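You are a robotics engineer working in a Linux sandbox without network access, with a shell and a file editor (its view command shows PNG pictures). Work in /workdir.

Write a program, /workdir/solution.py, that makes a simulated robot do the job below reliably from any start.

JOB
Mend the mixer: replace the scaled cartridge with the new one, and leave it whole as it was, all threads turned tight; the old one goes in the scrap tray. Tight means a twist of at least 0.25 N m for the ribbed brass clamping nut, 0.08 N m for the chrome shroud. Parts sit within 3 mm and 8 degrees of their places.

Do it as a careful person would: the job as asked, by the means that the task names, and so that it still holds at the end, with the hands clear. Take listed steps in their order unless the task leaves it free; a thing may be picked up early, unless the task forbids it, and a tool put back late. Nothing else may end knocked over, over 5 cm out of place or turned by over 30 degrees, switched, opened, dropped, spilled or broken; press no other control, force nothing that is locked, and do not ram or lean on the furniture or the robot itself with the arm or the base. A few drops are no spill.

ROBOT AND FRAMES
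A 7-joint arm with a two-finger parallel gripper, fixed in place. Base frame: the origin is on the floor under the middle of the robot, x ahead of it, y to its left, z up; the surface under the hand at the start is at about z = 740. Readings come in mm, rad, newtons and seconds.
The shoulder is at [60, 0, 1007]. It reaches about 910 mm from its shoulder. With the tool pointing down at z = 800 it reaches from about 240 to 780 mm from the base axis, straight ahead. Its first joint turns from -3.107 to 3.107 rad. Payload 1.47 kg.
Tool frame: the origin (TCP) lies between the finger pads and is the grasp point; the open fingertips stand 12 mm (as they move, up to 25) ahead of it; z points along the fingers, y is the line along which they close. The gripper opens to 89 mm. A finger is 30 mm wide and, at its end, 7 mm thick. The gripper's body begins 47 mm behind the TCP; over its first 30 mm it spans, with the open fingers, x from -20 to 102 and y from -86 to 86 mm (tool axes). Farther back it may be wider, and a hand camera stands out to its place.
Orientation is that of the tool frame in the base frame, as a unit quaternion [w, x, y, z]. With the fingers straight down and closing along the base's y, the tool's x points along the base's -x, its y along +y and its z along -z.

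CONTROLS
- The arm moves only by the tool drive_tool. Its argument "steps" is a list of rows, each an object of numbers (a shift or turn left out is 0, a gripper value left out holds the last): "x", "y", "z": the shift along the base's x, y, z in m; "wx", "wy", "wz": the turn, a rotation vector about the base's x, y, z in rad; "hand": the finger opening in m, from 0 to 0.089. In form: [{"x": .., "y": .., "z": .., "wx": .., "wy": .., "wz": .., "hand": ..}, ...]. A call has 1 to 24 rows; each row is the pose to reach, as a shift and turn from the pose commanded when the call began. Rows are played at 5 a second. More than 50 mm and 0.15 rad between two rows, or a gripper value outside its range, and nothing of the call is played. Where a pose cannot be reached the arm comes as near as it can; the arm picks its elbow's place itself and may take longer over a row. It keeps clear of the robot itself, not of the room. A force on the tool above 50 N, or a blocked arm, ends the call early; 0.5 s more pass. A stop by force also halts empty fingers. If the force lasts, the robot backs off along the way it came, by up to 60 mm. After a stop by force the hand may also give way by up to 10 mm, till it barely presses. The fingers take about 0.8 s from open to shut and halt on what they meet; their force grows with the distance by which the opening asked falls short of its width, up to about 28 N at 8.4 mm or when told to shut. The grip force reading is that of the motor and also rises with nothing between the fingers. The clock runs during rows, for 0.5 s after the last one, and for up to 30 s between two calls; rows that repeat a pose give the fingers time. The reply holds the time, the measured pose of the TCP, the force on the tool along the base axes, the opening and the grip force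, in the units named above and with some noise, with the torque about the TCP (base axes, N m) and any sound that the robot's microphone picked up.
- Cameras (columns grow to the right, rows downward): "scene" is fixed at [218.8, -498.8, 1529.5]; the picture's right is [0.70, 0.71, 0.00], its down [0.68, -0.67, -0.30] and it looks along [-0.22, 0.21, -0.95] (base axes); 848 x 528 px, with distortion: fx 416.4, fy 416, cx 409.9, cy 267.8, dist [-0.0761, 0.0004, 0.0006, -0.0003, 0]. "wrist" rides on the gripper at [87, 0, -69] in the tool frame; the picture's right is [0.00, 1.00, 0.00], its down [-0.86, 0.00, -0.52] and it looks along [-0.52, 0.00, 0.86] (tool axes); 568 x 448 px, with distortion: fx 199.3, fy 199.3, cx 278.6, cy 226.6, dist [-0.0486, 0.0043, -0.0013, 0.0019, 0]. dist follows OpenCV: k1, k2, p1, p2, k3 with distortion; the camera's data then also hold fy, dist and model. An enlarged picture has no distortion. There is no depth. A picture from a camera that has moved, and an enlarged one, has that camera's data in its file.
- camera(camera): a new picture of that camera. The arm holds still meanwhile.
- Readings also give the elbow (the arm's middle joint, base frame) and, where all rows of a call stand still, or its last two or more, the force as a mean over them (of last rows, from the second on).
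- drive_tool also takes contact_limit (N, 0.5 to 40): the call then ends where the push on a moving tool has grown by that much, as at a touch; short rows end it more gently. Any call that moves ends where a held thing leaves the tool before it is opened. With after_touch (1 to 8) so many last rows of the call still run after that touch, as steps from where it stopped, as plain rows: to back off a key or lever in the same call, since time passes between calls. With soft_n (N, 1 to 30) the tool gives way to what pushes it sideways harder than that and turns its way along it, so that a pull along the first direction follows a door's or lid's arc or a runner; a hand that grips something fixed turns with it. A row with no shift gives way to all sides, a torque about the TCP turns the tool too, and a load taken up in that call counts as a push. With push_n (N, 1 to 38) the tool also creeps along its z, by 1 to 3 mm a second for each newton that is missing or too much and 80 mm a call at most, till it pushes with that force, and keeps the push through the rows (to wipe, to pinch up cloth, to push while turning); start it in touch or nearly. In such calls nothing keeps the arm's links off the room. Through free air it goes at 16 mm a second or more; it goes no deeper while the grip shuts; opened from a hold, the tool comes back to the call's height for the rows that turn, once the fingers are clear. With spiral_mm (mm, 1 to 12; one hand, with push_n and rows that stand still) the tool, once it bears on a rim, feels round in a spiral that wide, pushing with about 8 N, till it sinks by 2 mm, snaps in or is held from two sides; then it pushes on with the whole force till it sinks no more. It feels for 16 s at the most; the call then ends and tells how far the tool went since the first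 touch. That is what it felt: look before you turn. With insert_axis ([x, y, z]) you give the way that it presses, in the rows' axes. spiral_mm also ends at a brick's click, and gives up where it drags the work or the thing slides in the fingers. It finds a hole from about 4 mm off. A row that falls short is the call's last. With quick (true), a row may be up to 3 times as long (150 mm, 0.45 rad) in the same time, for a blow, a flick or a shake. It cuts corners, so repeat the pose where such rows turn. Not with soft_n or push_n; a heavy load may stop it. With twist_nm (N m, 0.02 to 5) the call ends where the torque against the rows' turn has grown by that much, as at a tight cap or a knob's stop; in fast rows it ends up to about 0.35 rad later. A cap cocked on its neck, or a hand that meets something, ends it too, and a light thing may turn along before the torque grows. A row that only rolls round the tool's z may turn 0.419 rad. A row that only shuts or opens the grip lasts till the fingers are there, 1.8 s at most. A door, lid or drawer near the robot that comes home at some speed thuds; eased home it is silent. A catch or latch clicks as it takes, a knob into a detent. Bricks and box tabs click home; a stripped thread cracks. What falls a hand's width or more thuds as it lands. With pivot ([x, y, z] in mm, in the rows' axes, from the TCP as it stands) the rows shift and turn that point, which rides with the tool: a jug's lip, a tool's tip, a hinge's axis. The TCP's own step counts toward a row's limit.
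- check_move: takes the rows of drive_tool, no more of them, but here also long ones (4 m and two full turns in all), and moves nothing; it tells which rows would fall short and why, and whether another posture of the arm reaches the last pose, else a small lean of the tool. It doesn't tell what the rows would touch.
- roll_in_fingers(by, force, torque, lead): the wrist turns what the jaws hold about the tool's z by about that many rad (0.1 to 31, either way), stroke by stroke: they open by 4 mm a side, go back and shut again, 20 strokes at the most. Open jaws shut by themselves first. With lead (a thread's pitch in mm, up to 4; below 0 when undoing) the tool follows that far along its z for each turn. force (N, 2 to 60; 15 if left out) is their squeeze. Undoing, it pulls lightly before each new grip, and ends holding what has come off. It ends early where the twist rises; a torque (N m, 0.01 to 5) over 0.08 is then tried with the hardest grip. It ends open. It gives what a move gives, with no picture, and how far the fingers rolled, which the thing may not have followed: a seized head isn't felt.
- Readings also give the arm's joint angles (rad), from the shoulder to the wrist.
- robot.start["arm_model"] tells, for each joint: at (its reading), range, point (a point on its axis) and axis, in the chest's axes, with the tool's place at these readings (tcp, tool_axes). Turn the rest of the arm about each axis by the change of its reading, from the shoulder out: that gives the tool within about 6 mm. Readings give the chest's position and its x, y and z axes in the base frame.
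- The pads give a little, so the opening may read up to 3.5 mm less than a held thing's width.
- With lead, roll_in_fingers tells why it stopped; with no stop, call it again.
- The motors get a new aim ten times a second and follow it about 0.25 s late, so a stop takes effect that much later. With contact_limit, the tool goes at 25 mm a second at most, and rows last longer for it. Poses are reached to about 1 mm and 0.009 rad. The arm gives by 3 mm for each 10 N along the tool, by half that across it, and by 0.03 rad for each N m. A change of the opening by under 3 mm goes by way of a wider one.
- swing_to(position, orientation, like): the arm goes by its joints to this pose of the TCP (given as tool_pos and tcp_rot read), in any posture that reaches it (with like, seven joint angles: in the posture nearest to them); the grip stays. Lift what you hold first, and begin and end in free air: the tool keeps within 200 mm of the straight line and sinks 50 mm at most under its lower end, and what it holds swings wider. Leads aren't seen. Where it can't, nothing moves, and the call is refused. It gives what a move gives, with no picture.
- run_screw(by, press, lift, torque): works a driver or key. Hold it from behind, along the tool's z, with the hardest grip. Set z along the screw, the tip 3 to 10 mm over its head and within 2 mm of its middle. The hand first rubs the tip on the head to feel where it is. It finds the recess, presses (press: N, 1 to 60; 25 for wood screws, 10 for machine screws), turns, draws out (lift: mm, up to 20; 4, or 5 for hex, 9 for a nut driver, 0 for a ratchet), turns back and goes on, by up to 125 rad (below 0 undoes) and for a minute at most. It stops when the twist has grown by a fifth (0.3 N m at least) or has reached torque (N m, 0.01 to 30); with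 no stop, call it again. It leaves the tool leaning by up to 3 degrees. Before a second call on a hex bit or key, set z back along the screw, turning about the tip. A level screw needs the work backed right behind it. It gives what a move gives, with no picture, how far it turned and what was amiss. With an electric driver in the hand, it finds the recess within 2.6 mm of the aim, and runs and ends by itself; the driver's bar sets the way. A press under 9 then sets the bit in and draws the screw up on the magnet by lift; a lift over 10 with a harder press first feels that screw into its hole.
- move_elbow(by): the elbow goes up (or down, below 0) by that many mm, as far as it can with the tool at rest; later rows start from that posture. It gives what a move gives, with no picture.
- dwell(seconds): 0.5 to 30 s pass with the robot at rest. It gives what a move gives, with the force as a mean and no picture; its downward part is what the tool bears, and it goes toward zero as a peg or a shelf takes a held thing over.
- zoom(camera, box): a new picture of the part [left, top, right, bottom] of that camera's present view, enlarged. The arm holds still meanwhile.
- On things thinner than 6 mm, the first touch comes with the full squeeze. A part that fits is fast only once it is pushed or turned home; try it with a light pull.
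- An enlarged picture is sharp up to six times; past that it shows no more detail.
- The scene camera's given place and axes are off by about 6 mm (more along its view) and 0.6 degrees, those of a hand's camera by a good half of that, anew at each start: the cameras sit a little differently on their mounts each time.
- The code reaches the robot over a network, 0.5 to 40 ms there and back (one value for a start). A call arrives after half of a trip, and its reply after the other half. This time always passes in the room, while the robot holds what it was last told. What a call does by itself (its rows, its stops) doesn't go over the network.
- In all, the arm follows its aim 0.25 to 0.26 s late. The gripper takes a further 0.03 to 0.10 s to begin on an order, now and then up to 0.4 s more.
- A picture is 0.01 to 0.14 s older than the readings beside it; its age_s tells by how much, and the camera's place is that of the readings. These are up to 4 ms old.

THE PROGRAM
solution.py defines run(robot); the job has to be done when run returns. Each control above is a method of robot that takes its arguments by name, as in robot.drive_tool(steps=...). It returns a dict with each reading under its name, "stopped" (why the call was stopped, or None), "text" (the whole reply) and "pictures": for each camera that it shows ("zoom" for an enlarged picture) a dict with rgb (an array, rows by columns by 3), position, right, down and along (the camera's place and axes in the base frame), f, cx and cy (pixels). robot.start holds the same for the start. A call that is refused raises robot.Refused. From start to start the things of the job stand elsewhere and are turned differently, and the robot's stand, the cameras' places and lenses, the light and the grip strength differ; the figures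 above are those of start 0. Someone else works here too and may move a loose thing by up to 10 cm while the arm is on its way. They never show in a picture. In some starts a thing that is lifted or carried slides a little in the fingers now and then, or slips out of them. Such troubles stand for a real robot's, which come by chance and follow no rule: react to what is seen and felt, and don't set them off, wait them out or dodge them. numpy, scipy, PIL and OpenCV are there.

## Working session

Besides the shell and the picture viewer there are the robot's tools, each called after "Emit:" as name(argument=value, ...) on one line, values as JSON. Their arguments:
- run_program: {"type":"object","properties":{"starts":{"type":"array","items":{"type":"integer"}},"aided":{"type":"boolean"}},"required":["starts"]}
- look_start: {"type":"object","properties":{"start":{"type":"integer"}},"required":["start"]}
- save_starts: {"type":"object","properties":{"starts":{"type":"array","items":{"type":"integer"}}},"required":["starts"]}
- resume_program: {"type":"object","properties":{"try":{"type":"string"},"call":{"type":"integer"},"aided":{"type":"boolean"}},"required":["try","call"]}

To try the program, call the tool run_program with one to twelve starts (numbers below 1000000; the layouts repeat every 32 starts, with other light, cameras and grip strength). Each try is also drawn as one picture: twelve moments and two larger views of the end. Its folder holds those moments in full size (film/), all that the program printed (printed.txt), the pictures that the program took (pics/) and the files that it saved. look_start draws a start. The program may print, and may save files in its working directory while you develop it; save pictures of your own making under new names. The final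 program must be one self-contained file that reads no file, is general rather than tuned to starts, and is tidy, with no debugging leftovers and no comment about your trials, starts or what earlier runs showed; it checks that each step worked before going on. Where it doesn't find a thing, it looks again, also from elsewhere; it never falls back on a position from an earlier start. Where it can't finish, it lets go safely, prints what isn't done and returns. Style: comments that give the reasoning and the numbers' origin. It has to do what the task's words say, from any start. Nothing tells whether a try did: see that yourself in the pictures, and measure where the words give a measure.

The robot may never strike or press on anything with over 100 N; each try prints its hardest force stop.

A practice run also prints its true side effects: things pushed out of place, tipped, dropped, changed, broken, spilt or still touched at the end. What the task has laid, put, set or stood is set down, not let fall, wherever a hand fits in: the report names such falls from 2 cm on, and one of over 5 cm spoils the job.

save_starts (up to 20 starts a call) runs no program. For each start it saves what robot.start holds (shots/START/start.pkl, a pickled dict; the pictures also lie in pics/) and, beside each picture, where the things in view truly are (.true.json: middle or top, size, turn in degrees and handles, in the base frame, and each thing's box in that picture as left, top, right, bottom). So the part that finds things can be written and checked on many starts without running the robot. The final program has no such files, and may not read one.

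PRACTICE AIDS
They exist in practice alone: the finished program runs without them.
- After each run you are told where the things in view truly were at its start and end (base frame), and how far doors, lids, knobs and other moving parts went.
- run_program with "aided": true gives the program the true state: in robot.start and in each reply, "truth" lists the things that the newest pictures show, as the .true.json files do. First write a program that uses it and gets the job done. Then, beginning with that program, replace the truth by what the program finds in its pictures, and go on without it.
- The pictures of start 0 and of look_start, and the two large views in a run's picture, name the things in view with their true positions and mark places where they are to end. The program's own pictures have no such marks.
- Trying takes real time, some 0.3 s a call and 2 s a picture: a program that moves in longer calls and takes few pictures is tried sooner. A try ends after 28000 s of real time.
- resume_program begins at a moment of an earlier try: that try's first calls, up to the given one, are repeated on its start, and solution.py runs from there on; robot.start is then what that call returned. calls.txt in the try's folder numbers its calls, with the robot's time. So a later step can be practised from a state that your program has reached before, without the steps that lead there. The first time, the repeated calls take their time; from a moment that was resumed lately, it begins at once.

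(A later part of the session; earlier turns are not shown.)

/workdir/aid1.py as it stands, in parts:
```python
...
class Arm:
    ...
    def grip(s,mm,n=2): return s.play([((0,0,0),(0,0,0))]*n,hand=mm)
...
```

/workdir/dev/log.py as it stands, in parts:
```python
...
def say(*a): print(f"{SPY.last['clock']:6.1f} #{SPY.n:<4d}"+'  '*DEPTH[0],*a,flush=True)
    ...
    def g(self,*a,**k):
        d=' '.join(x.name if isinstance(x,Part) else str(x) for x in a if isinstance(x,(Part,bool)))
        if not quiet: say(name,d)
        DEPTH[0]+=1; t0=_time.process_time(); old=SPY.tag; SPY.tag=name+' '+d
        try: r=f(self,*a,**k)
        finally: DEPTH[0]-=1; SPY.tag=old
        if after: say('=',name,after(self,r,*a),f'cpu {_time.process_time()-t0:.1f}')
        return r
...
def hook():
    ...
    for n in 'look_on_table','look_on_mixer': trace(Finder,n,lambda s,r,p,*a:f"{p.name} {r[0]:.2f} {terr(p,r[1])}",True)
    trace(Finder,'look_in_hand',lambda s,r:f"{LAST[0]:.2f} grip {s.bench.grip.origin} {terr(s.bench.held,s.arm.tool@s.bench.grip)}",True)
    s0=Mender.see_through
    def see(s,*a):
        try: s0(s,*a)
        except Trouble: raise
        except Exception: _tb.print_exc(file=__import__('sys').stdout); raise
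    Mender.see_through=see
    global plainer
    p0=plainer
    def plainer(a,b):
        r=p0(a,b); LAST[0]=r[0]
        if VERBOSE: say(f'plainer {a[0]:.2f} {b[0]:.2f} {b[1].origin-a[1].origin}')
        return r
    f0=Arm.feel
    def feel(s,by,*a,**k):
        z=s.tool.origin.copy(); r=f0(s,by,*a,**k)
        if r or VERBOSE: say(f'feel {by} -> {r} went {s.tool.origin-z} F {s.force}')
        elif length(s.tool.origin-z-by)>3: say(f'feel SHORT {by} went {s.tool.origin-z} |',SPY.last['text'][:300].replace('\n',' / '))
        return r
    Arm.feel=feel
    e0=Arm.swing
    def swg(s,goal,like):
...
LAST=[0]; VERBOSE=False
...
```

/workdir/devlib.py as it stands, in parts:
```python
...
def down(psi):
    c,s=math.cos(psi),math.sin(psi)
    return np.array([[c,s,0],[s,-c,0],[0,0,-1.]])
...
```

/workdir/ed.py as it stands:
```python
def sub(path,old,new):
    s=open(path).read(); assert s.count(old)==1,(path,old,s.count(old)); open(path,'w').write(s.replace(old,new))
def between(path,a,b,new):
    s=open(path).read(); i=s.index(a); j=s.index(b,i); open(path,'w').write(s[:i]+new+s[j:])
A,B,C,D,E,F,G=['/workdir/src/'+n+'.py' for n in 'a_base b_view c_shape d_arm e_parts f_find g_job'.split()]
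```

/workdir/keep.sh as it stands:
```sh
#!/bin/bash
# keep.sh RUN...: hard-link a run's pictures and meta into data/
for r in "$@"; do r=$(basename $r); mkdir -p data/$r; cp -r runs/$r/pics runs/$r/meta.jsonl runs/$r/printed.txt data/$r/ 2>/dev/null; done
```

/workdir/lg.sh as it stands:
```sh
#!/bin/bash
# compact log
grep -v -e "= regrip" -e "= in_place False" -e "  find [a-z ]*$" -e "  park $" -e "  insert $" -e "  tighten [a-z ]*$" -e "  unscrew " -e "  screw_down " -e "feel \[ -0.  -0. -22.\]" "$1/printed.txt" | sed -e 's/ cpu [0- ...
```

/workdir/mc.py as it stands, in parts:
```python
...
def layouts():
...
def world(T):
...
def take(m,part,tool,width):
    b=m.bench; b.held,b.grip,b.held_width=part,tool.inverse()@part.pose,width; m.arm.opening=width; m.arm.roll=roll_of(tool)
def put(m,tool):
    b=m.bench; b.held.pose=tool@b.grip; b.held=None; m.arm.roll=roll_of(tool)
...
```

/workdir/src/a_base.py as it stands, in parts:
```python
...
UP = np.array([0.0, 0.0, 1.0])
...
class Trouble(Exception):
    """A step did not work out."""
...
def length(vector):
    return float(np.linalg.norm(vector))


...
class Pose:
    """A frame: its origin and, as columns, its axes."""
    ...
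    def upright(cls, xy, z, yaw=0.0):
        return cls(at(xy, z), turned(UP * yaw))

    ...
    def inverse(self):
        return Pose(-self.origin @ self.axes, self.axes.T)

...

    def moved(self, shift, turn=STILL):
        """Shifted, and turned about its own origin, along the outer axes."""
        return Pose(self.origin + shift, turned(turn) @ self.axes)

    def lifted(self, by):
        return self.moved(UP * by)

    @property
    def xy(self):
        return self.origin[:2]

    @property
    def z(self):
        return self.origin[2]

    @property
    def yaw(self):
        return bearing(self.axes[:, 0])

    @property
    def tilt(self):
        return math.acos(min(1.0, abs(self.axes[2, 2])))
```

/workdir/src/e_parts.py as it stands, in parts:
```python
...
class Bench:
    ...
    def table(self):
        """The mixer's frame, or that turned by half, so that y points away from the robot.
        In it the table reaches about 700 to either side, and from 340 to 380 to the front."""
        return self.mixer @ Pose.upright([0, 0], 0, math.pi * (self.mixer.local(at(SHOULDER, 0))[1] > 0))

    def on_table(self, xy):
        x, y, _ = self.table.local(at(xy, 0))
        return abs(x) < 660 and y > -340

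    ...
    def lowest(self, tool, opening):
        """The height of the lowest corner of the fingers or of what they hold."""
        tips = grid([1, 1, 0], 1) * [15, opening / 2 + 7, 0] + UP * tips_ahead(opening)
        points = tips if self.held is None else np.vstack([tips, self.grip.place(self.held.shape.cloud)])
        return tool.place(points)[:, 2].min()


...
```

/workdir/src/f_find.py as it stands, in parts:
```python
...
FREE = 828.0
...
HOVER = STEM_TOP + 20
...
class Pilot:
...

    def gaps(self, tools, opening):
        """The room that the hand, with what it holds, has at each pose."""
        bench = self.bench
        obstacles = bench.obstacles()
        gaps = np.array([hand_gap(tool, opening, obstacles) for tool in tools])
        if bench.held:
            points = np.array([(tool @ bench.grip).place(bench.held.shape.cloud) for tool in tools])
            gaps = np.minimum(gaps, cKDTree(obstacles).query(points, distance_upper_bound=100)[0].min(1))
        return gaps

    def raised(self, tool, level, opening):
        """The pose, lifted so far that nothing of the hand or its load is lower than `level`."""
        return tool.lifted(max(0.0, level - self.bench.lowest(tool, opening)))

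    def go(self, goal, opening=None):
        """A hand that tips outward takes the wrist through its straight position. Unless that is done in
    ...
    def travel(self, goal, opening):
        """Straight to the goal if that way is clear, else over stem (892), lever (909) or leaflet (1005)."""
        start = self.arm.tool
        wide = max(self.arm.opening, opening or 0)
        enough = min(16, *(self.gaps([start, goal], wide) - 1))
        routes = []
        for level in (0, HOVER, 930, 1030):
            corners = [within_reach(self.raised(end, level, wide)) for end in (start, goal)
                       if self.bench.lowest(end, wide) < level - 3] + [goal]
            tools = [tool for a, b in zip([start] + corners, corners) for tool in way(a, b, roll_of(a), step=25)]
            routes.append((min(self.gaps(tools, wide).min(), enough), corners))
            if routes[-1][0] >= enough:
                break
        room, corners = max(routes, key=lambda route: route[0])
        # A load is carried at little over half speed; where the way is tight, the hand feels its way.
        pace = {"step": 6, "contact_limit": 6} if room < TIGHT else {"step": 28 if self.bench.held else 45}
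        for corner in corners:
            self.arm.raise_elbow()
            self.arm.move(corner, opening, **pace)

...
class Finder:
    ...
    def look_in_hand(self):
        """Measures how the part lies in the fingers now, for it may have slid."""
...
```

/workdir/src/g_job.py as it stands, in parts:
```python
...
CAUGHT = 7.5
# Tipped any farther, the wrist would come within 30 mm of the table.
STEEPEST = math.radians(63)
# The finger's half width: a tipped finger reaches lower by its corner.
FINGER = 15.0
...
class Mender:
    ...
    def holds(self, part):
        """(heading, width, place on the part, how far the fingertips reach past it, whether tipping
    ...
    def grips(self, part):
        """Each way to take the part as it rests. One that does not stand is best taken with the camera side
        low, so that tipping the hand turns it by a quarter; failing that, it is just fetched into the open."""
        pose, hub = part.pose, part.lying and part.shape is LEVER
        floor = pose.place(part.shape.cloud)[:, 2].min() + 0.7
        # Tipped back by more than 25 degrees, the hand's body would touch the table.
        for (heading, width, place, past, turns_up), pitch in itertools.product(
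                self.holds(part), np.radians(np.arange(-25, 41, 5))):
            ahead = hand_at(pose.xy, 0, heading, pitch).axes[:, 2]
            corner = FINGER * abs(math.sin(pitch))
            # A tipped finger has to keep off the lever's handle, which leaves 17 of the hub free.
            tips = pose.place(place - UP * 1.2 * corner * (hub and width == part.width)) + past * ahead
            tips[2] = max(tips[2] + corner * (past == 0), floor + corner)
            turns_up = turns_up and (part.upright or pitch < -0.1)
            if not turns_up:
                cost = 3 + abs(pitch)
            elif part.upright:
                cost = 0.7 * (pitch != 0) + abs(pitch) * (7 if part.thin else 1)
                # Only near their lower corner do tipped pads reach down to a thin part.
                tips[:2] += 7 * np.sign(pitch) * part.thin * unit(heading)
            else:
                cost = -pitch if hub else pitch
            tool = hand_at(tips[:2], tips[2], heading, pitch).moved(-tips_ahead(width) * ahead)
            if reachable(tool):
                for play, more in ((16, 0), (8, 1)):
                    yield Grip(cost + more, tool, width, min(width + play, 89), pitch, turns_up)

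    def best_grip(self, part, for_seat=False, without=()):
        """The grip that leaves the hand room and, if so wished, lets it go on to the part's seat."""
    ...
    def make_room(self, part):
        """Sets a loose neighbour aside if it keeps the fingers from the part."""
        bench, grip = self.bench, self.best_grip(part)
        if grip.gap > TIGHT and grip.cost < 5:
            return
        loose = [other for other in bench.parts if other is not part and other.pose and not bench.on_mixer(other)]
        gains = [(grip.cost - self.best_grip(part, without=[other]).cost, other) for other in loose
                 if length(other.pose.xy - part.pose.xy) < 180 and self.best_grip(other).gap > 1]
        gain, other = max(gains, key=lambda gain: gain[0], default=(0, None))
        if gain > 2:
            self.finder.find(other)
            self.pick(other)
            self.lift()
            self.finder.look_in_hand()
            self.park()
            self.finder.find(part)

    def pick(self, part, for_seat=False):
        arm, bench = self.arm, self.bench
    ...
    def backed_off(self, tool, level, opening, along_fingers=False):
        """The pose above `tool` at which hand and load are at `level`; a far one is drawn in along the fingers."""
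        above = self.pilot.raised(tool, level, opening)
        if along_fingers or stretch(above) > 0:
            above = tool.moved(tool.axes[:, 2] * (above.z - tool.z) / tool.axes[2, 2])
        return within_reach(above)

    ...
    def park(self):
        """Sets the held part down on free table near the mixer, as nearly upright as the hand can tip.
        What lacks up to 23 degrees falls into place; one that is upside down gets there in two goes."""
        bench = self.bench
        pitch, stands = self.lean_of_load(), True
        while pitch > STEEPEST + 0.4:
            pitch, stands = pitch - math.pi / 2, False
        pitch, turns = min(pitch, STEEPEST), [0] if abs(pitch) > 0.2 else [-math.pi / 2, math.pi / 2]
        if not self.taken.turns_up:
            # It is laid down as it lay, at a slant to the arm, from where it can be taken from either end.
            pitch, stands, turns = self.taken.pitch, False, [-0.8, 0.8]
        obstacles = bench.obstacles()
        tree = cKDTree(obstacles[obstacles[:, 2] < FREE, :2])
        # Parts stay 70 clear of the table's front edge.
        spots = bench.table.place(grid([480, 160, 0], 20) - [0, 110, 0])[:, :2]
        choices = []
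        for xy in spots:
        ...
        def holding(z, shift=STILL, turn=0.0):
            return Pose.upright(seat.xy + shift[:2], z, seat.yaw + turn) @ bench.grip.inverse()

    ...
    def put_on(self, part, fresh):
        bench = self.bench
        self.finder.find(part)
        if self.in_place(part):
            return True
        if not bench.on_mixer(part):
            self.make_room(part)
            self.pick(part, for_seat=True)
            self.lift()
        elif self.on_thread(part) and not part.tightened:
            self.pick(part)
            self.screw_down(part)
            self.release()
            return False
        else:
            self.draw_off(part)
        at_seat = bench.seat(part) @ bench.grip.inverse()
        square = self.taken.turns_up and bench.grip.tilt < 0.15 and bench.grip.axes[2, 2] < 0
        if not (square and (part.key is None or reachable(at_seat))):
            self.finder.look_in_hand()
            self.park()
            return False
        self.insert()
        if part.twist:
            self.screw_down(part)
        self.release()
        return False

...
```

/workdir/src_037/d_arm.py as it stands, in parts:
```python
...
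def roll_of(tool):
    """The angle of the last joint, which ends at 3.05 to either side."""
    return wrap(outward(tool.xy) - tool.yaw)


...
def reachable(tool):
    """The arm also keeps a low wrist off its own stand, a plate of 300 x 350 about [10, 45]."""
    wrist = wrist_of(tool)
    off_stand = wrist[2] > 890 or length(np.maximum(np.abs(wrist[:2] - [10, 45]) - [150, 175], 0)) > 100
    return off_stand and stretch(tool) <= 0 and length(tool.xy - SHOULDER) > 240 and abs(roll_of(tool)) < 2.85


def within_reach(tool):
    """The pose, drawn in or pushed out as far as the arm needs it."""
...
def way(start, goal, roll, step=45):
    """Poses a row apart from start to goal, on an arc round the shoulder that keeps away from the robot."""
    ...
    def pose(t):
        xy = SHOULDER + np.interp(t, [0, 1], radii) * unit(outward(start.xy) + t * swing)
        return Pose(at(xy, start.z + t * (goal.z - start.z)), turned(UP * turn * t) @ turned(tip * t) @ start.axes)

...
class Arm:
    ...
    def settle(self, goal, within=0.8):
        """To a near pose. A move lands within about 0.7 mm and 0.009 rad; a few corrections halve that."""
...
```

```bash
cd /workdir; ./keep.sh runs/038_*; cat tq.py; for r in runs/038_*; do python3 tq.py $r; done; grep -n -e "^[a-zA-Z]" -e SLIP -e TEXT -e REFUSED -e SHORT runs/038_*/printed.txt | grep -v "is mended" | cut -c1-230
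```

```text
import json,sys
for run in sys.argv[1:]:
    M=[json.loads(l) for l in open(f'{run}/meta.jsonl')]
    for name,short in (('ribbed brass clamping nut','clamping nut'),('chrome shroud','shroud')):
        hand=fin=None
        for m in M:
            t=next((t for t in m['truth'] or [] if t['name']==name),None)
            if t and m['tag'].startswith('look_in_hand') and t['centre'][2]>900: hand=t['yaw']
            if t and t['centre'][2]<860: fin=t['yaw']
        print(run,short,'turned past 3 / 1 turns:',(hand-fin)%360)
runs/038_start100 clamping nut turned past 3 / 1 turns: 12.0
runs/038_start100 shroud turned past 3 / 1 turns: 182.0
runs/038_start102 clamping nut turned past 3 / 1 turns: 13.0
runs/038_start102 shroud turned past 3 / 1 turns: 181.0
runs/038_start103 clamping nut turned past 3 / 1 turns: 13.0
runs/038_start103 shroud turned past 3 / 1 turns: 182.0
runs/038_start104 clamping nut turned past 3 / 1 turns: 11.0
runs/038_start104 shroud turned past 3 / 1 turns: 180.0
runs/038_start105 clamping nut turned past 3 / 1 turns: 10.0
runs/038_start105 shroud turned past 3 / 1 turns: 181.0
runs/038_start106 clamping nut turned past 3 / 1 turns: 18.0
runs/038_start106 shroud turned past 3 / 1 turns: 181.0
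runs/038_start107 clamping nut turned past 3 / 1 turns: 15.0
runs/038_start107 shroud turned past 3 / 1 turns: 181.0
runs/038_start119 clamping nut turned past 3 / 1 turns: 13.0
runs/038_start119 shroud turned past 3 / 1 turns: 182.0
runs/038_start122 clamping nut turned past 3 / 1 turns: 12.0
runs/038_start122 shroud turned past 3 / 1 turns: 182.0
runs/038_start96 clamping nut turned past 3 / 1 turns: 13.0
runs/038_start96 shroud turned past 3 / 1 turns: 181.0
runs/038_start98 clamping nut turned past 3 / 1 turns: 16.0
runs/038_start98 shroud turned past 3 / 1 turns: 181.0
runs/038_start99 clamping nut turned past 3 / 1 turns: 13.0
runs/038_start99 shroud turned past 3 / 1 turns: 181.0
runs/038_start103/printed.txt:33: 169.4 #76       feel SHORT [ -0.2  -0.  -58.3] went [  0.2   2.6 -60.4] | clock: 169.4 / tool_pos: [615.3, 252.8, 859.2] / tcp_rot: [0.001, 0.543, 0.84, 0.002] / ft_force: [-0.3, 0.6, 0.4] / mean 
runs/038_start106/printed.txt:9:  59.8 #27         feel SHORT [ -0.3   3.3 -75.9] went [  0.4   5.6 -73.2] | clock: 59.8 / tool_pos: [465.7, 252.4, 780.4] / tcp_rot: [-0.002, 0.488, 0.873, 0.001] / ft_force: [0.5, 0.0, -1.1] / mea
runs/038_start106/printed.txt:69: 325.8 #148      feel SHORT [  5.1   0.8 -71.1] went [  1.8   0.7 -70.5] | clock: 325.8 / tool_pos: [755.1, 193.5, 817.7] / tcp_rot: [-0.006, 0.99, 0.135, 0.042] / ft_force: [-0.2, -0.6, -1.0] / me
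runs/038_start107/printed.txt:29: 139.4 #62         TEXT ['heard: thud'] from [573.7 139.8 936.4] at [573.3 139.5 853.5]
runs/038_start107/printed.txt:30:stop ring: the fingers do not hold the stop ring
runs/038_start107/printed.txt:32: 140.1 #63     SLIP stop ring from [573.3 139.5 853.5] at [573.4 139.5 853.8] the part slipped out of the fingers
runs/038_start107/printed.txt:63: 262.1 #120        SLIP slip washer from [334.8 440.8 935.6] at [336.  439.1 865.6] the part slipped out of the fingers
runs/038_start107/printed.txt:64: 262.1 #120        TEXT ['heard: thud'] from [334.8 440.8 935.6] at [336.  439.1 865.6]
runs/038_start107/printed.txt:65:slip washer: the part slipped out of the fingers
runs/038_start119/printed.txt:55: 268.5 #121        feel SHORT [  2.2  -0.4 -75.9] went [  4.2  -2.8 -74.8] | clock: 268.5 / tool_pos: [493.1, 1.2, 778.3] / tcp_rot: [0.003, 0.703, 0.712, -0.001] / ft_force: [0.1, -0.4, 0.1] / mea
runs/038_start119/printed.txt:173: 851.6 #374      TEXT ['out of reach, approached as far as the arm can: row 5 (row 5: the arm is stretched; short by 1.0 mm and 0.087 rad)'] from [ 675.4 -202.9  962.8] at [ 675.3 -201.2  961. ]
runs/038_start119/printed.txt:174: 852.6 #375      TEXT ['out of reach, approached as far as the arm can: row 1 (row 1: the arm is stretched; short by 1.0 mm and 0.087 rad)'] from [ 675.3 -201.2  961. ] at [ 675.2 -202.2  961.2]
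runs/038_start119/printed.txt:175: 853.4 #376      TEXT ['out of reach, approached as far as the arm can: row 1 (row 1: the arm is stretched; short by 2.0 mm and 0.07 rad)'] from [ 675.2 -202.2  961.2] at [ 673.9 -203.   961.5]
runs/038_start119/printed.txt:176: 854.1 #377      TEXT ['out of reach, approached as far as the arm can: row 1 (row 1: the arm is stretched; short by 0.0 mm and 0.087 rad)'] from [ 673.9 -203.   961.5] at [ 674.1 -202.7  961.2]
runs/038_start119/printed.txt:177: 856.0 #379      TEXT ['out of reach, approached as far as the arm can: row 1 (row 1: the arm is stretched; short by 4.0 mm and 0.0 rad)'] from [ 674.8 -199.   955.6] at [ 674.8 -199.1  955.8]
runs/038_start119/printed.txt:178: 859.1 #381      TEXT ['out of reach, approached as far as the arm can: row 7 (row 7: joint 5 at its end (1 is at the shoulder); short by 6.0 mm and 0.0 rad)'] from [ 674.8 -200.7  955.4] at [ 674
runs/038_start119/printed.txt:180: 860.1 #382      TEXT ['out of reach, approached as far as the arm can: row 1 (row 1: joint 5 at its end (1 is at the shoulder); short by 1.0 mm and 0.07 rad)'] from [ 674.7 -202.2  933.7] at [ 67
runs/038_start119/printed.txt:181: 860.8 #383      TEXT ['out of reach, approached as far as the arm can: row 1 (row 1: joint 5 at its end (1 is at the shoulder); short by 1.0 mm and 0.087 rad)'] from [ 673.7 -201.7  934.9] at [ 6
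runs/038_start119/printed.txt:182: 861.5 #384      TEXT ['out of reach, approached as far as the arm can: row 1 (row 1: joint 5 at its end (1 is at the shoulder); short by 2.0 mm and 0.087 rad)'] from [ 672.3 -201.5  934.6] at [ 6
runs/038_start119/printed.txt:183: 862.3 #385      TEXT ['out of reach, approached as far as the arm can: row 1 (row 1: joint 5 at its end (1 is at the shoulder); short by 2.0 mm and 0.087 rad)'] from [ 671.5 -202.   934.6] at [ 6
runs/038_start119/printed.txt:184: 863.0 #386      TEXT ['out of reach, approached as far as the arm can: row 1 (row 1: joint 5 at its end (1 is at the shoulder); short by 7.0 mm and 0.0 rad)'] from [ 670.  -201.2  935.1] at [ 669
runs/038_start119/printed.txt:185: 863.7 #387      TEXT ['out of reach, approached as far as the arm can: row 1 (row 1: joint 5 at its end (1 is at the shoulder); short by 7.0 mm and 0.0 rad)'] from [ 669.8 -201.7  935. ] at [ 670
runs/038_start119/printed.txt:186: 864.5 #388      TEXT ['out of reach, approached as far as the arm can: row 1 (row 1: joint 5 at its end (1 is at the shoulder); short by 6.0 mm and 0.0 rad)'] from [ 670.5 -201.5  934.9] at [ 670
runs/038_start119/printed.txt:187:shroud: the arm does not reach the place
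runs/038_start119/printed.txt:190: 876.1 #392        REFUSED shroud from [ 392.6 -102.8 1097.8] at [ 392.6 -102.8 1097.8] swing_to was refused: it found no way there; nothing moved
runs/038_start119/printed.txt:191: 876.1 #392        swing [-1.15, 1.62, 2.63, 1.91, -1.12, 2.57, 2.07] -> [-1.15, 1.62, 2.63, 1.91, -1.12, 2.57, 2.07] moved 0.0 REFUSED
runs/038_start98/printed.txt:9:  66.3 #28         feel SHORT [  0.9  -1.1 -78.5] went [  3.1  -0.2 -80.6] | clock: 66.3 / tool_pos: [352.1, -364.5, 774.3] / tcp_rot: [0.001, 0.944, 0.33, 0.0] / ft_force: [-0.1, 0.0, -1.4] / mean f
runs/038_start98/printed.txt:51: 241.7 #109        feel SHORT [ -1.8   0.1 -77.8] went [ -4.7  -0.7 -79. ] | clock: 241.7 / tool_pos: [306.7, -266.3, 778.1] / tcp_rot: [0.001, 0.93, 0.368, 0.0] / ft_force: [0.6, 0.4, -1.1] / mean 
```

```bash
cd /workdir; sed -n 150,235p runs/038_start119/printed.txt | grep -v "turn -0.04" | cut -c1-200; echo; ./lg.sh runs/038_start105 | grep -B8 -A3 "Tz:" | head -24;  ./lg.sh runs/038_start104 | grep "Tz:"; for r in runs/038_*; do ./lg.sh $r | grep "Tz:" | head -1; done
```

```text
 720.5 #317      = look_on_mixer stop ring 0.77 [ 682.9 -187.9  863. ] yaw 45.1 tilt 0.0 | err [-0.1  0.1  0.5] ttilt 0 cpu 1.9
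 720.5 #317    = in_place True cpu 0.0
 720.5 #317  put_on shroud True
 720.5 #317    find shroud
 730.5 #322      = look_on_table shroud 0.78 [ 465.2 -111.1  740. ] yaw -82.6 tilt 0.0 | err [ 0.2 -0.1  0.4] ttilt 0 cpu 7.9
 730.5 #322    = in_place False cpu 0.0
 746.2 #326    = pick op 53.7 tool [ 465.4 -111.9  780.2] tilt 0 roll 0.79 cpu 0.4
 750.8 #327    insert 
 757.7 #330      = look_in_hand 0.39 grip [-22.8   0.4  59.8] [ 674.8 -209.1  893.6] yaw 42.1 tilt 29.3 | err [ 4.   3.2 -3.5] ttilt 44 cpu 0.9
 766.1 #335      feel [ -1.3   0.4 -45.2] -> True went [  0.1   1.4 -29.2] F [ 0.  -0.2  0.2]
 771.9 #340      feel [-0. -0. -8.] -> True went [-1.2 -0.6 -2.8] F [0.6 1.4 0. ]
 777.3 #341      rest {'push_n': 10, 'spiral_mm': 3} went [ 0.2  6.9 -6.5] F [-1.3 -0.9  6.3] stopped in row 3: it sank and bears again, or is held from two sides; the comman | clock: 777.3
 781.0 #344      = look_in_hand 0.77 grip [-32.5   0.1  53.4] [ 678.3 -198.3  910.7] yaw 44.3 tilt 14.2 | err [ 0.8 -1.1  0.2] ttilt 14 cpu 0.6
 793.0 #352      feel [-0. -0. -8.] -> True went [-0.9 -0.2 -1. ] F [ 0.6 -0.4  0.6]
 797.6 #353      rest {'push_n': 10, 'spiral_mm': 3} went [  8.4  18.8 -11.1] F [-1.1 -1.4  4.8] stopped in row 3: it sank and bears again, or is held from two sides; the comman | clock: 797.6
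 801.7 #355      swing [-0.82, 0.71, 0.48, 1.24, 0.43, 1.29, -1.75] -> [-0.82, 0.71, 0.48, 1.24, 0.43, 1.29, -1.75] moved 0.2 
 802.4 #356      swing [-0.82, 0.71, 0.48, 1.24, 0.43, 1.29, -1.75] -> [-0.82, 0.71, 0.48, 1.24, 0.43, 1.29, -1.75] moved 0.1 
 803.5 #358      = look_in_hand 0.69 grip [-42.9  -0.2  39.5] [ 674.7 -203.3  914.9] yaw 43.7 tilt 22.3 | err [-0.2 -0.8  0.2] ttilt 22 cpu 1.0
 817.9 #367      feel [-0. -0. -8.] -> True went [-0.5  0.8 -4. ] F [ 0.1 -0.4  0.1]
 836.9 #368      rest {'push_n': 10, 'spiral_mm': 3} went [17.6 32.3 -8.6] F [-1.1 -4.9  4.5] stopped in row 3: it sank and bears again, or is held from two sides; the comman | clock: 836.9
 837.7 #369      swing [-0.93, 0.95, 0.56, 1.25, 0.71, 1.31, -2.01] -> [-0.95, 0.96, 0.59, 1.25, 0.69, 1.3, -2.0] moved 0.2 
 838.5 #370      swing [-0.95, 0.96, 0.59, 1.25, 0.69, 1.3, -2.0] -> [-0.95, 0.96, 0.59, 1.25, 0.69, 1.3, -2.0] moved 0.1 
 842.3 #372      = look_in_hand 0.50 grip [-45.4  -0.   11.4] [ 671.8 -211.3  920.9] yaw 42.3 tilt 27.3 | err [-1.3 -2.7  3.2] ttilt 35 cpu 0.8
 851.6 #374      TEXT ['out of reach, approached as far as the arm can: row 5 (row 5: the arm is stretched; short by 1.0 mm and 0.087 rad)'] from [ 675.4 -202.9  962.8] at [ 675.3 -201.2  961. ]
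 852.6 #375      TEXT ['out of reach, approached as far as the arm can: row 1 (row 1: the arm is stretched; short by 1.0 mm and 0.087 rad)'] from [ 675.3 -201.2  961. ] at [ 675.2 -202.2  961.2]
 853.4 #376      TEXT ['out of reach, approached as far as the arm can: row 1 (row 1: the arm is stretched; short by 2.0 mm and 0.07 rad)'] from [ 675.2 -202.2  961.2] at [ 673.9 -203.   961.5]
 854.1 #377      TEXT ['out of reach, approached as far as the arm can: row 1 (row 1: the arm is stretched; short by 0.0 mm and 0.087 rad)'] from [ 673.9 -203.   961.5] at [ 674.1 -202.7  961.2]
 856.0 #379      TEXT ['out of reach, approached as far as the arm can: row 1 (row 1: the arm is stretched; short by 4.0 mm and 0.0 rad)'] from [ 674.8 -199.   955.6] at [ 674.8 -199.1  955.8]
 859.1 #381      TEXT ['out of reach, approached as far as the arm can: row 7 (row 7: joint 5 at its end (1 is at the shoulder); short by 6.0 mm and 0.0 rad)'] from [ 674.8 -200.7  955.4] at [ 674.7 -
 859.1 #381      feel [  1.9   0.8 -44.7] -> True went [ -0.1  -1.5 -21.7] F [-0.3 -0.5 -0.8]
 860.1 #382      TEXT ['out of reach, approached as far as the arm can: row 1 (row 1: joint 5 at its end (1 is at the shoulder); short by 1.0 mm and 0.07 rad)'] from [ 674.7 -202.2  933.7] at [ 673.7 
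 860.8 #383      TEXT ['out of reach, approached as far as the arm can: row 1 (row 1: joint 5 at its end (1 is at the shoulder); short by 1.0 mm and 0.087 rad)'] from [ 673.7 -201.7  934.9] at [ 672.3
 861.5 #384      TEXT ['out of reach, approached as far as the arm can: row 1 (row 1: joint 5 at its end (1 is at the shoulder); short by 2.0 mm and 0.087 rad)'] from [ 672.3 -201.5  934.6] at [ 671.5
 862.3 #385      TEXT ['out of reach, approached as far as the arm can: row 1 (row 1: joint 5 at its end (1 is at the shoulder); short by 2.0 mm and 0.087 rad)'] from [ 671.5 -202.   934.6] at [ 670. 
 863.0 #386      TEXT ['out of reach, approached as far as the arm can: row 1 (row 1: joint 5 at its end (1 is at the shoulder); short by 7.0 mm and 0.0 rad)'] from [ 670.  -201.2  935.1] at [ 669.8 -
 863.7 #387      TEXT ['out of reach, approached as far as the arm can: row 1 (row 1: joint 5 at its end (1 is at the shoulder); short by 7.0 mm and 0.0 rad)'] from [ 669.8 -201.7  935. ] at [ 670.5 -
 864.5 #388      TEXT ['out of reach, approached as far as the arm can: row 1 (row 1: joint 5 at its end (1 is at the shoulder); short by 6.0 mm and 0.0 rad)'] from [ 670.5 -201.5  934.9] at [ 670.5 -
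shroud: the arm does not reach the place
 864.5 #388  free_hand 
 870.3 #391    park 
 876.1 #392        REFUSED shroud from [ 392.6 -102.8 1097.8] at [ 392.6 -102.8 1097.8] swing_to was refused: it found no way there; nothing moved
 876.1 #392        swing [-1.15, 1.62, 2.63, 1.91, -1.12, 2.57, 2.07] -> [-1.15, 1.62, 2.63, 1.91, -1.12, 2.57, 2.07] moved 0.0 REFUSED
 888.0 #396        feel [ -0.  -0. -22.] -> True went [ 0.  -0.4 -5.6] F [ 0.5  0.  -0.1]
 891.0 #398      = set_down [ 364.4 -487.6  780.6] tilt 3 J [-1.91, 1.65, 1.87, 1.64, -1.67, 1.91, 2.24] cpu 0.2
 892.2 #399  put_on shroud False
 892.2 #399    find shroud
 899.5 #401        swing [-2.17, 1.41, 2.43, 1.95, -0.99, 2.26, 2.62] -> [-1.0, -0.43, -0.0, 2.07, -0.0, 1.5, 0.01] moved 3.3 
 906.9 #405      = look_on_table shroud 0.57 [ 408.2 -454.1  767. ] yaw 34.9 tilt 90.0 | err [-0.2  0.3 -0. ] ttilt 90 cpu 6.8
 906.9 #405    = in_place False cpu 0.0
 927.2 #410    = pick op 53.8 tool [ 377.8 -475.6  781. ] tilt 25 roll 1.06 cpu 0.1
 931.8 #412    = look_in_hand 0.18 grip [-28.    0.1  27.7] [ 408.1 -455.3  853.9] yaw 35.2 tilt 90.0 | err [-0.3  0.1 -0.1] ttilt 90 cpu 0.2
 931.8 #412    park 
 943.6 #416        swing [-0.44, 0.16, 0.66, 1.9, -0.1, 1.12, 0.08] -> [-0.15, 0.13, 0.35, 1.9, -0.04, 1.11, 0.04] moved 0.6 
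 946.3 #418        swing [-0.14, 0.24, 0.33, 2.01, -0.1, 0.9, 0.07] -> [0.08, 0.23, 0.09, 2.01, -0.03, 0.9, 0.02] moved 0.3 
 955.7 #421        feel [ -0.  -0. -22.] -> True went [ -0.6  -0.5 -11.7] F [ 0.   1.5 -0.1]
 960.2 #424      = set_down [562.8  86.1 778.6] tilt 63 J [0.28, 0.49, -0.11, 2.76, -0.02, -1.2, 0.06] cpu 0.5
 960.2 #424  put_on shroud False
 960.2 #424    find shroud
 970.4 #429      = look_on_table shroud 0.76 [576.   89.1 740. ] yaw -170.1 tilt 0.0 | err [-0.   0.1  0.3] ttilt 0 cpu 5.5
 970.4 #429    = in_place False cpu 0.0
 983.2 #432    = pick op 54.0 tool [575.8  89.  780.9] tilt 0 roll -0.73 cpu 0.4
 987.8 #433    insert 
 995.8 #437      = look_in_hand 0.36 grip [ 0.1  0.1 40.8] [ 685.4 -185.6  911.2] yaw 45.2 tilt 0.3 | err [ 0.4 -0.5  0.6] ttilt 0 cpu 0.3
1007.7 #445      feel [-0. -0. -8.] -> True went [-0.8 -0.8 -4.9] F [ 0.9 -0.9 -1.5]
1027.3 #446      rest {'push_n': 10, 'spiral_mm': 3} went [  0.9  -0.7 -42.4] F [ 1.2 -0.4  5.7]  | clock: 1027.3
1027.3 #446    = insert [ 682.1 -187.3  819.7] yaw 45.7 tilt 0.9 | err [ 0.5  0.6 -2.9] ttilt 0 cpu 0.6
1027.3 #446    screw_down shroud
1035.8 #451      = regrip op 53.2 F [ 0.2 -0.1  0.4] cpu 0.0
1040.2 #452      turn -2.50 went -2.32 Tz -0.02 F [-0.5  0.2  4. ] 
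1044.5 #453      turn -2.50 went -2.31 Tz -0.02 F [-3.1  0.1  4. ] 
1053.7 #458      = regrip op 53.8 F [-0.3  0.1  0. ] cpu 0.0
1058.0 #459      turn -2.50 went -2.33 Tz 0.03 F [ 4.4 -1.4  1. ] 
1061.2 #460      turn -2.50 went -1.68 Tz -0.12 F [0.8 0.  0.3] stopped in row 14: the torque grew by th
1061.2 #460      tighten shroud
1066.8 #465      = tighten True cpu 0.0
1069.7 #467  put_on shroud False
1069.7 #467    find shroud
1070.7 #468        swing [-0.01, 0.73, -0.46, 1.17, 0.32, 1.32, 1.94] -> [-0.19, 0.69, -0.17, 1.17, 0.12, 1.3, 2.04] moved 0.5 
1078.4 #472      = look_on_mixer shroud 0.73 [ 682.3 -187.5  820. ] yaw 45.1 tilt 0.0 | err [0.3 0.5 0.3] ttilt 0 cpu 2.4
1078.4 #472    = in_place True cpu 0.0
1078.4 #472  put_on lever True

 523.9 #218 turn -2.50 went -2.33 Tz 0.01 F [-2.6 -2.1 3.6] 
 528.2 #219 turn -2.50 went -2.30 Tz 0.02 F [-2.8 -1.6 2.9] 
 539.4 #223 turn -2.50 went -2.32 Tz 0.01 F [-1.6 0.1 2.8] 
 543.7 #224 turn -2.50 went -2.31 Tz 0.03 F [-2.5 2. 1.6] 
 557.1 #230 turn -2.50 went -2.31 Tz 0.05 F [-6. -3.7 2.3] 
 561.6 #231 turn -2.50 went -2.31 Tz -0.01 F [-2.3 0.5 0.7] 
 574.3 #236 turn -2.50 went -2.32 Tz -0.02 F [2.9 2.2 0.6] 
 577.0 #237 turn -2.50 went -1.28 Tz -0.11 F [0.3 0.7 1.4] stopped in row 11: the torque grew by th
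    Tz: 0.21 0.19 0.23 0.41 0.39
 582.6 #242 = tighten True
 585.9 #244 put_on clamping nut False
 587.0 #245 swing [1.22, 0.7, -0.89, 1.4, 0.55, 1.29, 1.59] -> [1.04, 0.6, -0.6, 1.41, 0.34, 1.24, 1.7] moved 0.5 
--
 671.7 #286 = pick op 53.7 tool [578.3 188.9 780.5] tilt 0 roll 0.70
 684.6 #291 = look_in_hand 0.25 grip [-0.7 0. 40.7] [565.6 350.5 908.8] yaw 89.7 tilt 0.1 | err [-0.4 -0.4 0.2] ttilt 0
 699.6 #299 feel [-0. -0. -42.3] -> True went [0.1 0. -36.2] F [0.4 -0.3 1.4]
 699.6 #299 = insert [564.9 349.7 822.1] yaw 90.2 tilt 0.1 | err [-0.1 -0.2 -0.5] ttilt 0
 707.7 #302 turn -2.50 went -2.32 Tz -0.04 F [-1.9 -3.6 3.2] 
 712.0 #303 turn -2.50 went -2.33 Tz -0.04 F [-1.7 -0.3 3.] 
 722.9 #307 turn -2.50 went -2.33 Tz 0.00 F [-1.9 -0.3 3.4] 
 726.2 #308 turn -2.50 went -1.68 Tz -0.14 F [-0.7 1.4 0.6] stopped in row 14: the torque grew by th
    Tz: 0.12 0.10 0.13 0.12 0.26 0.46
 733.0 #314 = tighten True
 735.8 #316 put_on shroud False
    Tz: 0.06 0.07 0.05 0.09 0.09 0.03 -0.01 0.20 0.28 0.41 0.50
    Tz: 0.12 0.18 0.17 0.11 0.24 0.65
    Tz: 0.19 0.43 0.46
    Tz: -0.05 -0.13 0.05 0.06 0.09 0.07 0.13 0.23 0.25 0.43 0.48
    Tz: 0.15 0.10 0.18 0.32 0.21 0.09 0.18 0.18 0.05 -0.07 0.15 0.37 0.50
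    Tz: 0.06 0.07 0.05 0.09 0.09 0.03 -0.01 0.20 0.28 0.41 0.50
    Tz: 0.21 0.19 0.23 0.41 0.39
    Tz: 0.09 0.13 0.23 0.25 0.30 0.27 0.43 0.29 0.64
    Tz: 0.28 0.30 0.25 0.42 0.50
    Tz: 0.20 0.32 0.40 0.43
    Tz: 0.07 0.17 0.13 0.24 0.24 0.40 0.30 0.26 0.34 0.36 0.24 0.14 0.13
    Tz: 0.12 0.14 0.28 0.31 0.40 0.58
    Tz: 0.31 0.25 0.24 0.34 0.35 0.50 0.54
    Tz: 0.30 0.29 0.51 0.43
```

```bash
cd /workdir; python3 - <<'E'
from ed import *
sub(F,'''    def gaps(self, tools, opening):
        """The room that the hand, with what it holds, has at each pose."""
''','''    def gaps(self, tools, opening, slide=0.0):
        """The room that the hand has at each pose, with what it holds, even if that slides down so far."""
''')
sub(F,'''            points = np.array([(tool @ bench.grip).place(bench.held.shape.cloud) for tool in tools])
''','''            points = np.array([(tool @ bench.grip).place(bench.held.shape.cloud) for tool in tools])
            points = np.hstack([points, points - slide * UP])
''')
sub(F,'''        enough = min(16, *(self.gaps([start, goal], wide) - 1))
''','''        # A tall part can slide by 20 and still be held; a thin one falls.
        slide = 20 * (self.bench.held is not None and not self.bench.held.thin)
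        enough = min(16, *(self.gaps([start, goal], wide, slide) - 1))
''')
sub(F,'''            routes.append((min(self.gaps(tools, wide).min(), enough), corners))
''','''            routes.append((min(self.gaps(tools, wide, slide).min(), enough), corners))
''')
sub(G,'''        pitch, turns = min(pitch, STEEPEST), [0] if abs(pitch) > 0.2 else [-math.pi / 2, math.pi / 2]
''','''        pitch = min(max(pitch, BACKMOST), STEEPEST)
        turns = [0] if abs(pitch) > 0.2 else [-math.pi / 2, math.pi / 2]
''')
sub(G,'''# Tipped any farther, the wrist would come within 30 mm of the table.
STEEPEST = math.radians(63)
''','''# Tipped any farther, the wrist would come within 30 mm of the table; tipped back, the hand's body would touch it.
STEEPEST, BACKMOST = math.radians(63), math.radians(-25)
''')
sub(G,'''        # Tipped back by more than 25 degrees, the hand's body would touch the table.
        for (heading, width, place, past, turns_up), pitch in itertools.product(
                self.holds(part), np.radians(np.arange(-25, 41, 5))):
''','''        pitches = np.radians(np.arange(round(math.degrees(BACKMOST)), 41, 5))
        for (heading, width, place, past, turns_up), pitch in itertools.product(self.holds(part), pitches):
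''')
sub(G,'''            self.finder.look_in_hand()
            arm.settle(holding(HOVER, shift, turn), 0.5)
''','''            self.finder.look_in_hand()
            if not bench.held_square:
                raise Trouble(f"the {part.name} has turned in the fingers")
            arm.settle(holding(HOVER, shift, turn), 0.5)
''')
sub(G,'''        square = self.taken.turns_up and bench.grip.tilt < 0.15 and bench.grip.axes[2, 2] < 0
        if not (square and (part.key is None or reachable(at_seat))):
''','''        if not (self.taken.turns_up and bench.held_square and (part.key is None or reachable(at_seat))):
''')
sub(E,'''    def on_table(self, xy):
''','''    @property
    def held_square(self):
        """Whether the held part is upright with the fingers within 9 degrees of straight down."""
        return self.grip.tilt < 0.15 and self.grip.axes[2, 2] < 0

    def on_table(self, xy):
''')
sub('dev/log.py','''    global plainer
    p0=plainer
    def plainer(a,b):
        r=p0(a,b); LAST[0]=r[0]
        if VERBOSE: say(f'plainer {a[0]:.2f} {b[0]:.2f} {b[1].origin-a[1].origin}')
        return r
''','''    global plainer,best_fit
    p0=plainer; b0=best_fit
    def plainer(a,b):
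        r=p0(a,b); LAST[0]=r[0]
        return r
    def best_fit(*a,**k):
        r=b0(*a,**k); LAST[0]=r[0]; return r
''')
E
cat mc.py | head -60
```

```text
from dv import *
import re, pickle, time
def layouts():
    if os.path.exists('data/layouts.pkl'): return pickle.load(open('data/layouts.pkl','rb'))
    L={}
    for f in sorted(glob.glob('data/*/meta.jsonl')+glob.glob('runs/*/meta.jsonl')):
        s=int(re.search(r'start(\d+)',f).group(1))%32; T={}
        for l in list(open(f))[:14]:
            for t in json.loads(l).get('truth') or []: T.setdefault(t['name'],t)
        if all(k in T for k in('chrome shroud','scrap tray','new cartridge')) and (s not in L or 'leaflet' in T): L[s]=T
    pickle.dump(L,open('data/layouts.pkl','wb')); return L
class FakeArm:
    roll=0.0; opening=50.0; joints=np.zeros(7)
def world(T):
    m=Mender.__new__(Mender); m.arm=FakeArm(); m.bench=b=Bench(); m.blocked=[]; m.pilot=Pilot(m.arm,b)
    t=T['chrome shroud']; b.mixer=Pose.upright(t['centre'][:2],740,math.radians(t['yaw']+180))
    t=T['scrap tray']; b.tray=Pose.upright(t['centre'][:2],740,math.radians(t['yaw']))
    t=T.get('leaflet')
    if t:
        y=math.radians(t['yaw']); y+=math.pi*(math.cos(y-b.table.yaw)<0); b.board=Pose.upright(t['centre'][:2],740,y)
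    for p in b.cover+[b.old]: p.pose=b.seat(p)
    t=T['new cartridge']; b.new.pose=Pose.upright(t['centre'][:2],740,math.radians(t['yaw']-90))
    return m
def take(m,part,tool,width):
    b=m.bench; b.held,b.grip,b.held_width=part,tool.inverse()@part.pose,width; m.arm.opening=width; m.arm.roll=roll_of(tool)
def put(m,tool):
    b=m.bench; b.held.pose=tool@b.grip; b.held=None; m.arm.roll=roll_of(tool)
if __name__=='__main__':
    L=layouts(); print(sorted(L),[s for s in L if 'leaflet' not in L[s]])
    out={}
    for s,T in sorted(L.items()):
        m=world(T); b=m.bench; m.set_down=lambda tool:put(m,tool)
        for p in b.cover:
            m.taken=c=m.best_grip(p); take(m,p,c.tool,c.width); m.park()
        out[s]={p.name:(p.pose.origin,p.pose.axes) for p in b.cover}
        print(s,[np.round(b.table.local(p.pose.origin)[:2]).astype(int).tolist() for p in b.cover+[b.new]],'tray',np.round(b.table.local(b.tray.origin)[:2]),'robot',np.round(b.table.local(at(SHOULDER,0))[:2]),flush=True)
    pickle.dump(out,open('data/parked.pkl','wb'))
```

```bash
cd /workdir; python3 - <<'E'
from ed import *
sub(F,'''        """The room that the hand has at each pose, with what it holds, even if that slides down so far."""
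''','''        """The room that the hand has at each pose, with what it holds hanging lower by `slide`."""
''')
sub(F,'''            points = np.array([(tool @ bench.grip).place(bench.held.shape.cloud) for tool in tools])
            points = np.hstack([points, points - slide * UP])
''','''            points = np.array([(tool @ bench.grip).place(bench.held.shape.cloud) for tool in tools]) - slide * UP
''')
between(F,'''        # A tall part can slide by 20''','''        # A load is carried at''','''        # A tall part can slide by 20 and still be held, so there had better be room for that too.
        slides = [0, 20] if self.bench.held and not self.bench.held.thin else [0]
        enough = [min(16, *(self.gaps([start, goal], wide, slide) - 1)) for slide in slides]
        routes = []
        for level in (0, HOVER, 930, 1030):
            corners = [within_reach(self.raised(end, level, wide)) for end in (start, goal)
                       if self.bench.lowest(end, wide) < level - 3] + [goal]
            tools = [tool for a, b in zip([start] + corners, corners) for tool in way(a, b, roll_of(a), step=25)]
            rooms = [min(most, *self.gaps(tools, wide, slide)) for slide, most in zip(slides, enough)]
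            routes.append((rooms, corners))
            if rooms == enough:
                break
        (room, *_), corners = max(routes, key=lambda route: route[0])
''')
E
sed -n 60,88p src/f_find.py
cat > mc4.py <<'E'
# routes chosen for the routine carries, offline
from mc import *
L=layouts()
for s,T in sorted(L.items()):
    if s%2!=int(sys.argv[1]): continue
    m=world(T); b=m.bench; o=[]; path=[]
    def move(g,opening=None,**k): path.append((round(b.lowest(g,m.arm.opening)),k.get('step'),length(g.xy-m.arm.tool.xy))); m.arm.tool=g; m.arm.roll=roll_of(g)
    m.arm.move=move; m.arm.raise_elbow=lambda *a:True
    def carry(tag,goal):
        path.clear(); m.pilot.go(goal); o.append(tag+':'+'>'.join(f"{z}{'!' if st==6 else ''}" for z,st,d in path))
    def sd(tool): carry(b.held.name[:3],m.backed_off(tool,FREE,m.arm.opening)); put(m,tool)
    m.set_down=sd
    for p in b.cover:
        m.taken=c=m.best_grip(p); take(m,p,c.tool,c.width); m.arm.tool=m.backed_off(c.tool,HOVER,c.width); m.park()
    b.old.pose=Pose.upright(b.tray.xy,744)
    for p in [b.new]+b.cover[::-1]:
        m.taken=c=m.best_grip(p,True); take(m,p,c.tool,c.width); m.arm.tool=m.backed_off(c.tool,FREE,c.width)
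        seat=b.seat(p)
        if p.key is None and not reachable(seat@b.grip.inverse()): seat=seat@Pose.upright([0,0],0,math.pi)
        if b.held_square: carry('+'+p.name[:3],Pose.upright(seat.xy,HOVER,seat.yaw)@b.grip.inverse())
        b.held=None; p.pose=b.seat(p)
    print(s,' '.join(o),flush=True)
E
(timeout 500 python3 mc4.py 0 > o1.txt 2>&1 &); timeout 500 python3 mc4.py 1 > o2.txt 2>&1; sleep 10; cat o1.txt o2.txt
```

```text
            self.travel(hand_at(aloft.xy, aloft.z, out - roll_of(self.arm.tool)), None)
        self.arm.swing(aloft, posture(aloft))

    def travel(self, goal, opening):
        """Straight to the goal if that way is clear, else over stem (892), lever (909) or leaflet (1005)."""
        start = self.arm.tool
        wide = max(self.arm.opening, opening or 0)
        # A tall part can slide by 20 and still be held, so there had better be room for that too.
        slides = [0, 20] if self.bench.held and not self.bench.held.thin else [0]
        enough = [min(16, *(self.gaps([start, goal], wide, slide) - 1)) for slide in slides]
        routes = []
        for level in (0, HOVER, 930, 1030):
            corners = [within_reach(self.raised(end, level, wide)) for end in (start, goal)
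                       if self.bench.lowest(end, wide) < level - 3] + [goal]
            tools = [tool for a, b in zip([start] + corners, corners) for tool in way(a, b, roll_of(a), step=25)]
            rooms = [min(most, *self.gaps(tools, wide, slide)) for slide, most in zip(slides, enough)]
            routes.append((rooms, corners))
            if rooms == enough:
                break
        (room, *_), corners = max(routes, key=lambda route: route[0])
        # A load is carried at little over half speed; where the way is tight, the hand feels its way.
        pace = {"step": 6, "contact_limit": 6} if room < TIGHT else {"step": 28 if self.bench.held else 45}
        for corner in corners:
            self.arm.raise_elbow()
            self.arm.move(corner, opening, **pace)

    def way_out(self, level):
        """The shifts after which hand and load can rise to `level`: none, unless something overhangs them."""
        low, opening = self.arm.tool.lifted(8), self.arm.opening
0 lev:930>930>828 shr:930>930>828 sto:911>828 cla:930>930>828 sli:911>828 +new:911 +sli:911>911 +cla:930>930>911 +sto:911>911 +shr:930>930>911 +lev:930>930>911
2 lev:930>930>828 shr:930>930>828 sto:911>828 cla:930>930>828 sli:911>828 +new:911 +sli:911>911 +cla:930>930>911 +sto:911>911 +shr:930>930>911 +lev:930>930>911
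4 lev:930>930>828 shr:930>930>828 sto:911>828 cla:930>930>828 sli:911>828 +new:911>911 +sli:911>911 +cla:930>930>911 +sto:911>911 +shr:930>930>911 +lev:930>930>911
6 lev:930>930>828 shr:930>930>828 sto:911>828 cla:930>930>828 sli:911>828 +new:911 +sli:911>911 +cla:930>930>911 +sto:911>911 +shr:930>930>911 +lev:930>930>911
8 lev:930>930>828 shr:930>930>828 sto:911>828 cla:930>930>828 sli:911>828 +new:911 +sli:911>911 +cla:930>930>911 +sto:911>911 +shr:930>930>911 +lev:930>930>911
10 lev:930>930>828 shr:930>930>828 sto:911>828 cla:930>930>828 sli:911>828 +new:911 +sli:911>911 +cla:930>930>911 +sto:911>911 +shr:930>930>911 +lev:930>930>911
12 lev:930>930>828 shr:930>930>828 sto:911>828 cla:930>930>828 sli:911>828 +new:911 +sli:911>911 +cla:930>930>911 +sto:911>911 +shr:930>930>911 +lev:930>930>911
14 lev:930>930>828 shr:930>930>828 sto:911>828 cla:930>930>828 sli:911>828 +new:911 +sli:911>911 +cla:930>930>911 +sto:911>911 +shr:930>930>911 +lev:930>930>911
16 lev:930>930>828 shr:930>930>828 sto:911>828 cla:930>930>828 sli:911>828 +new:911 +sli:911>911 +cla:930>930>911 +sto:911>911 +shr:930>930>911 +lev:930>930>911
18 lev:930>930>828 shr:930>930>828 sto:911>828 cla:930>930>828 sli:911>828 +new:911 +sli:911>911 +cla:930>930>911 +sto:911>911 +shr:930>930>911 +lev:930>930>911
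20 lev:930>930>828 shr:930>930>828 sto:911>828 cla:930>930>828 sli:911>828 +new:911 +sli:911>911 +cla:930>930>911 +sto:911>911 +shr:930>930>911 +lev:930>930>911
22 lev:930>930>828 shr:930>930>828 sto:911>828 cla:930>930>828 sli:911>828 +new:911 +sli:911>911 +cla:930>930>911 +sto:911>911 +shr:930>930>911 +lev:930>930>911
24 lev:930>930>828 shr:930>930>828 sto:911>828 cla:930>930>828 sli:911>828 +new:911 +sli:911>911 +cla:930>930>911 +sto:911>911 +shr:930>930>911 +lev:930>930>911
26 lev:930>930>828 shr:930>930>828 sto:911>828 cla:930>930>828 sli:911>828 +sli:911>911 +cla:930>930>911 +sto:911>911 +shr:930>930>911 +lev:930>930>911
28 lev:930>930>828 shr:930>930>828 sto:911>828 cla:930>930>828 sli:911>828 +new:911 +sli:911>911 +cla:930>930>911 +sto:911>911 +shr:930>930>911 +lev:930>930>911
30 lev:930>930>828 shr:930>930>828 sto:911>828 cla:930>930>828 sli:911>828 +new:911 +sli:911>911 +cla:930>930>911 +sto:911>911 +shr:930>930>911 +lev:930>930>911
1 lev:930>930>828 shr:930>930>828 sto:911>828 cla:930>930>828 sli:911>828 +new:911>911 +sli:911>911 +cla:930>930>911 +sto:911>911 +shr:930>930>911 +lev:930>930>911
3 lev:930>930>828 shr:930>930>828 sto:911>828 cla:930>930>828 sli:911>828 +new:911 +sli:911>911 +cla:930>930>911 +sto:911>911 +shr:930>930>911 +lev:930>930>911
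5 lev:930>930>828 shr:930>930>828 sto:911>828 cla:930>930>828 sli:911>828 +new:911 +sli:911>911 +cla:930>930>911 +sto:911>911 +shr:930>930>911 +lev:930>930>911
7 lev:930>930>828 shr:930>930>828 sto:911>828 cla:930>930>828 sli:911>828 +new:911 +sli:911>911 +cla:930>930>911 +sto:911>911 +shr:930>930>911 +lev:930>930>911
9 lev:930>930>828 shr:930>930>828 sto:911>828 cla:930>930>828 sli:911>828 +new:911 +sli:911>911 +cla:930>930>911 +sto:911>911 +shr:930>930>911 +lev:930>930>911
11 lev:930>930>828 shr:930>930>828 sto:911>828 cla:930>930>828 sli:911>828 +new:911 +sli:911>911 +cla:930>930>911 +sto:911>911 +shr:930>930>911 +lev:930>930>911
13 lev:930>930>828 shr:930>930>828 sto:911>828 cla:930>930>828 sli:911>828 +new:911 +sli:911>911 +cla:930>930>911 +sto:911>911 +shr:930>930>911 +lev:930>930>911
15 lev:930>930>828 shr:930>930>828 sto:911>828 cla:930>930>828 sli:911>828 +new:911 +sli:911>911 +cla:930>930>911 +sto:911>911 +shr:930>930>911 +lev:930>930>911
17 lev:930>930>828 shr:930>930>828 sto:911>828 cla:930>930>828 sli:911>828 +new:911 +sli:911>911 +cla:930>930>911 +sto:911>911 +shr:930>930>911 +lev:930>930>911
19 lev:930>930>828 shr:930>930>828 sto:911>828 cla:930>930>828 sli:911>828 +new:911>911 +sli:911>911 +cla:930>930>911 +sto:911>911 +shr:930>930>911 +lev:930>930>911
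21 lev:930>930>828 shr:930>930>828 sto:911>828 cla:930>930>828 sli:911>828 +new:911 +sli:911>911 +cla:930>930>911 +sto:911>911 +shr:930>930>911 +lev:930>930>911
23 lev:930>930>828 shr:930>930>828 sto:911>828 cla:930>930>828 sli:911>828 +sli:911>911 +cla:930>930>911 +sto:911>911 +shr:930>930>911 +lev:930>930>911
25 lev:930>930>828 shr:930>930>828 sto:911>828 cla:930>930>828 sli:911>828 +new:911 +sli:911>911 +cla:930>930>911 +sto:911>911 +shr:930>930>911 +lev:930>930>911
27 lev:930>930>828 shr:930>930>828 sto:911>828 cla:930>930>828 sli:911>828 +new:911 +sli:911>911 +cla:930>930>911 +sto:911>911 +shr:930>930>911 +lev:930>930>911
29 lev:930>930>828 shr:930>930>828 sto:911>828 cla:930>930>828 sli:911>828 +new:911 +sli:911>911 +cla:930>930>911 +sto:911>911 +shr:930>930>911 +lev:930>930>911
31 lev:930>930>828 shr:930>930>828 sto:911>828 cla:930>930>828 sli:911>828 +new:911 +sli:911>911 +cla:930>930>911 +sto:911>911 +shr:930>930>911 +lev:930>930>911
```

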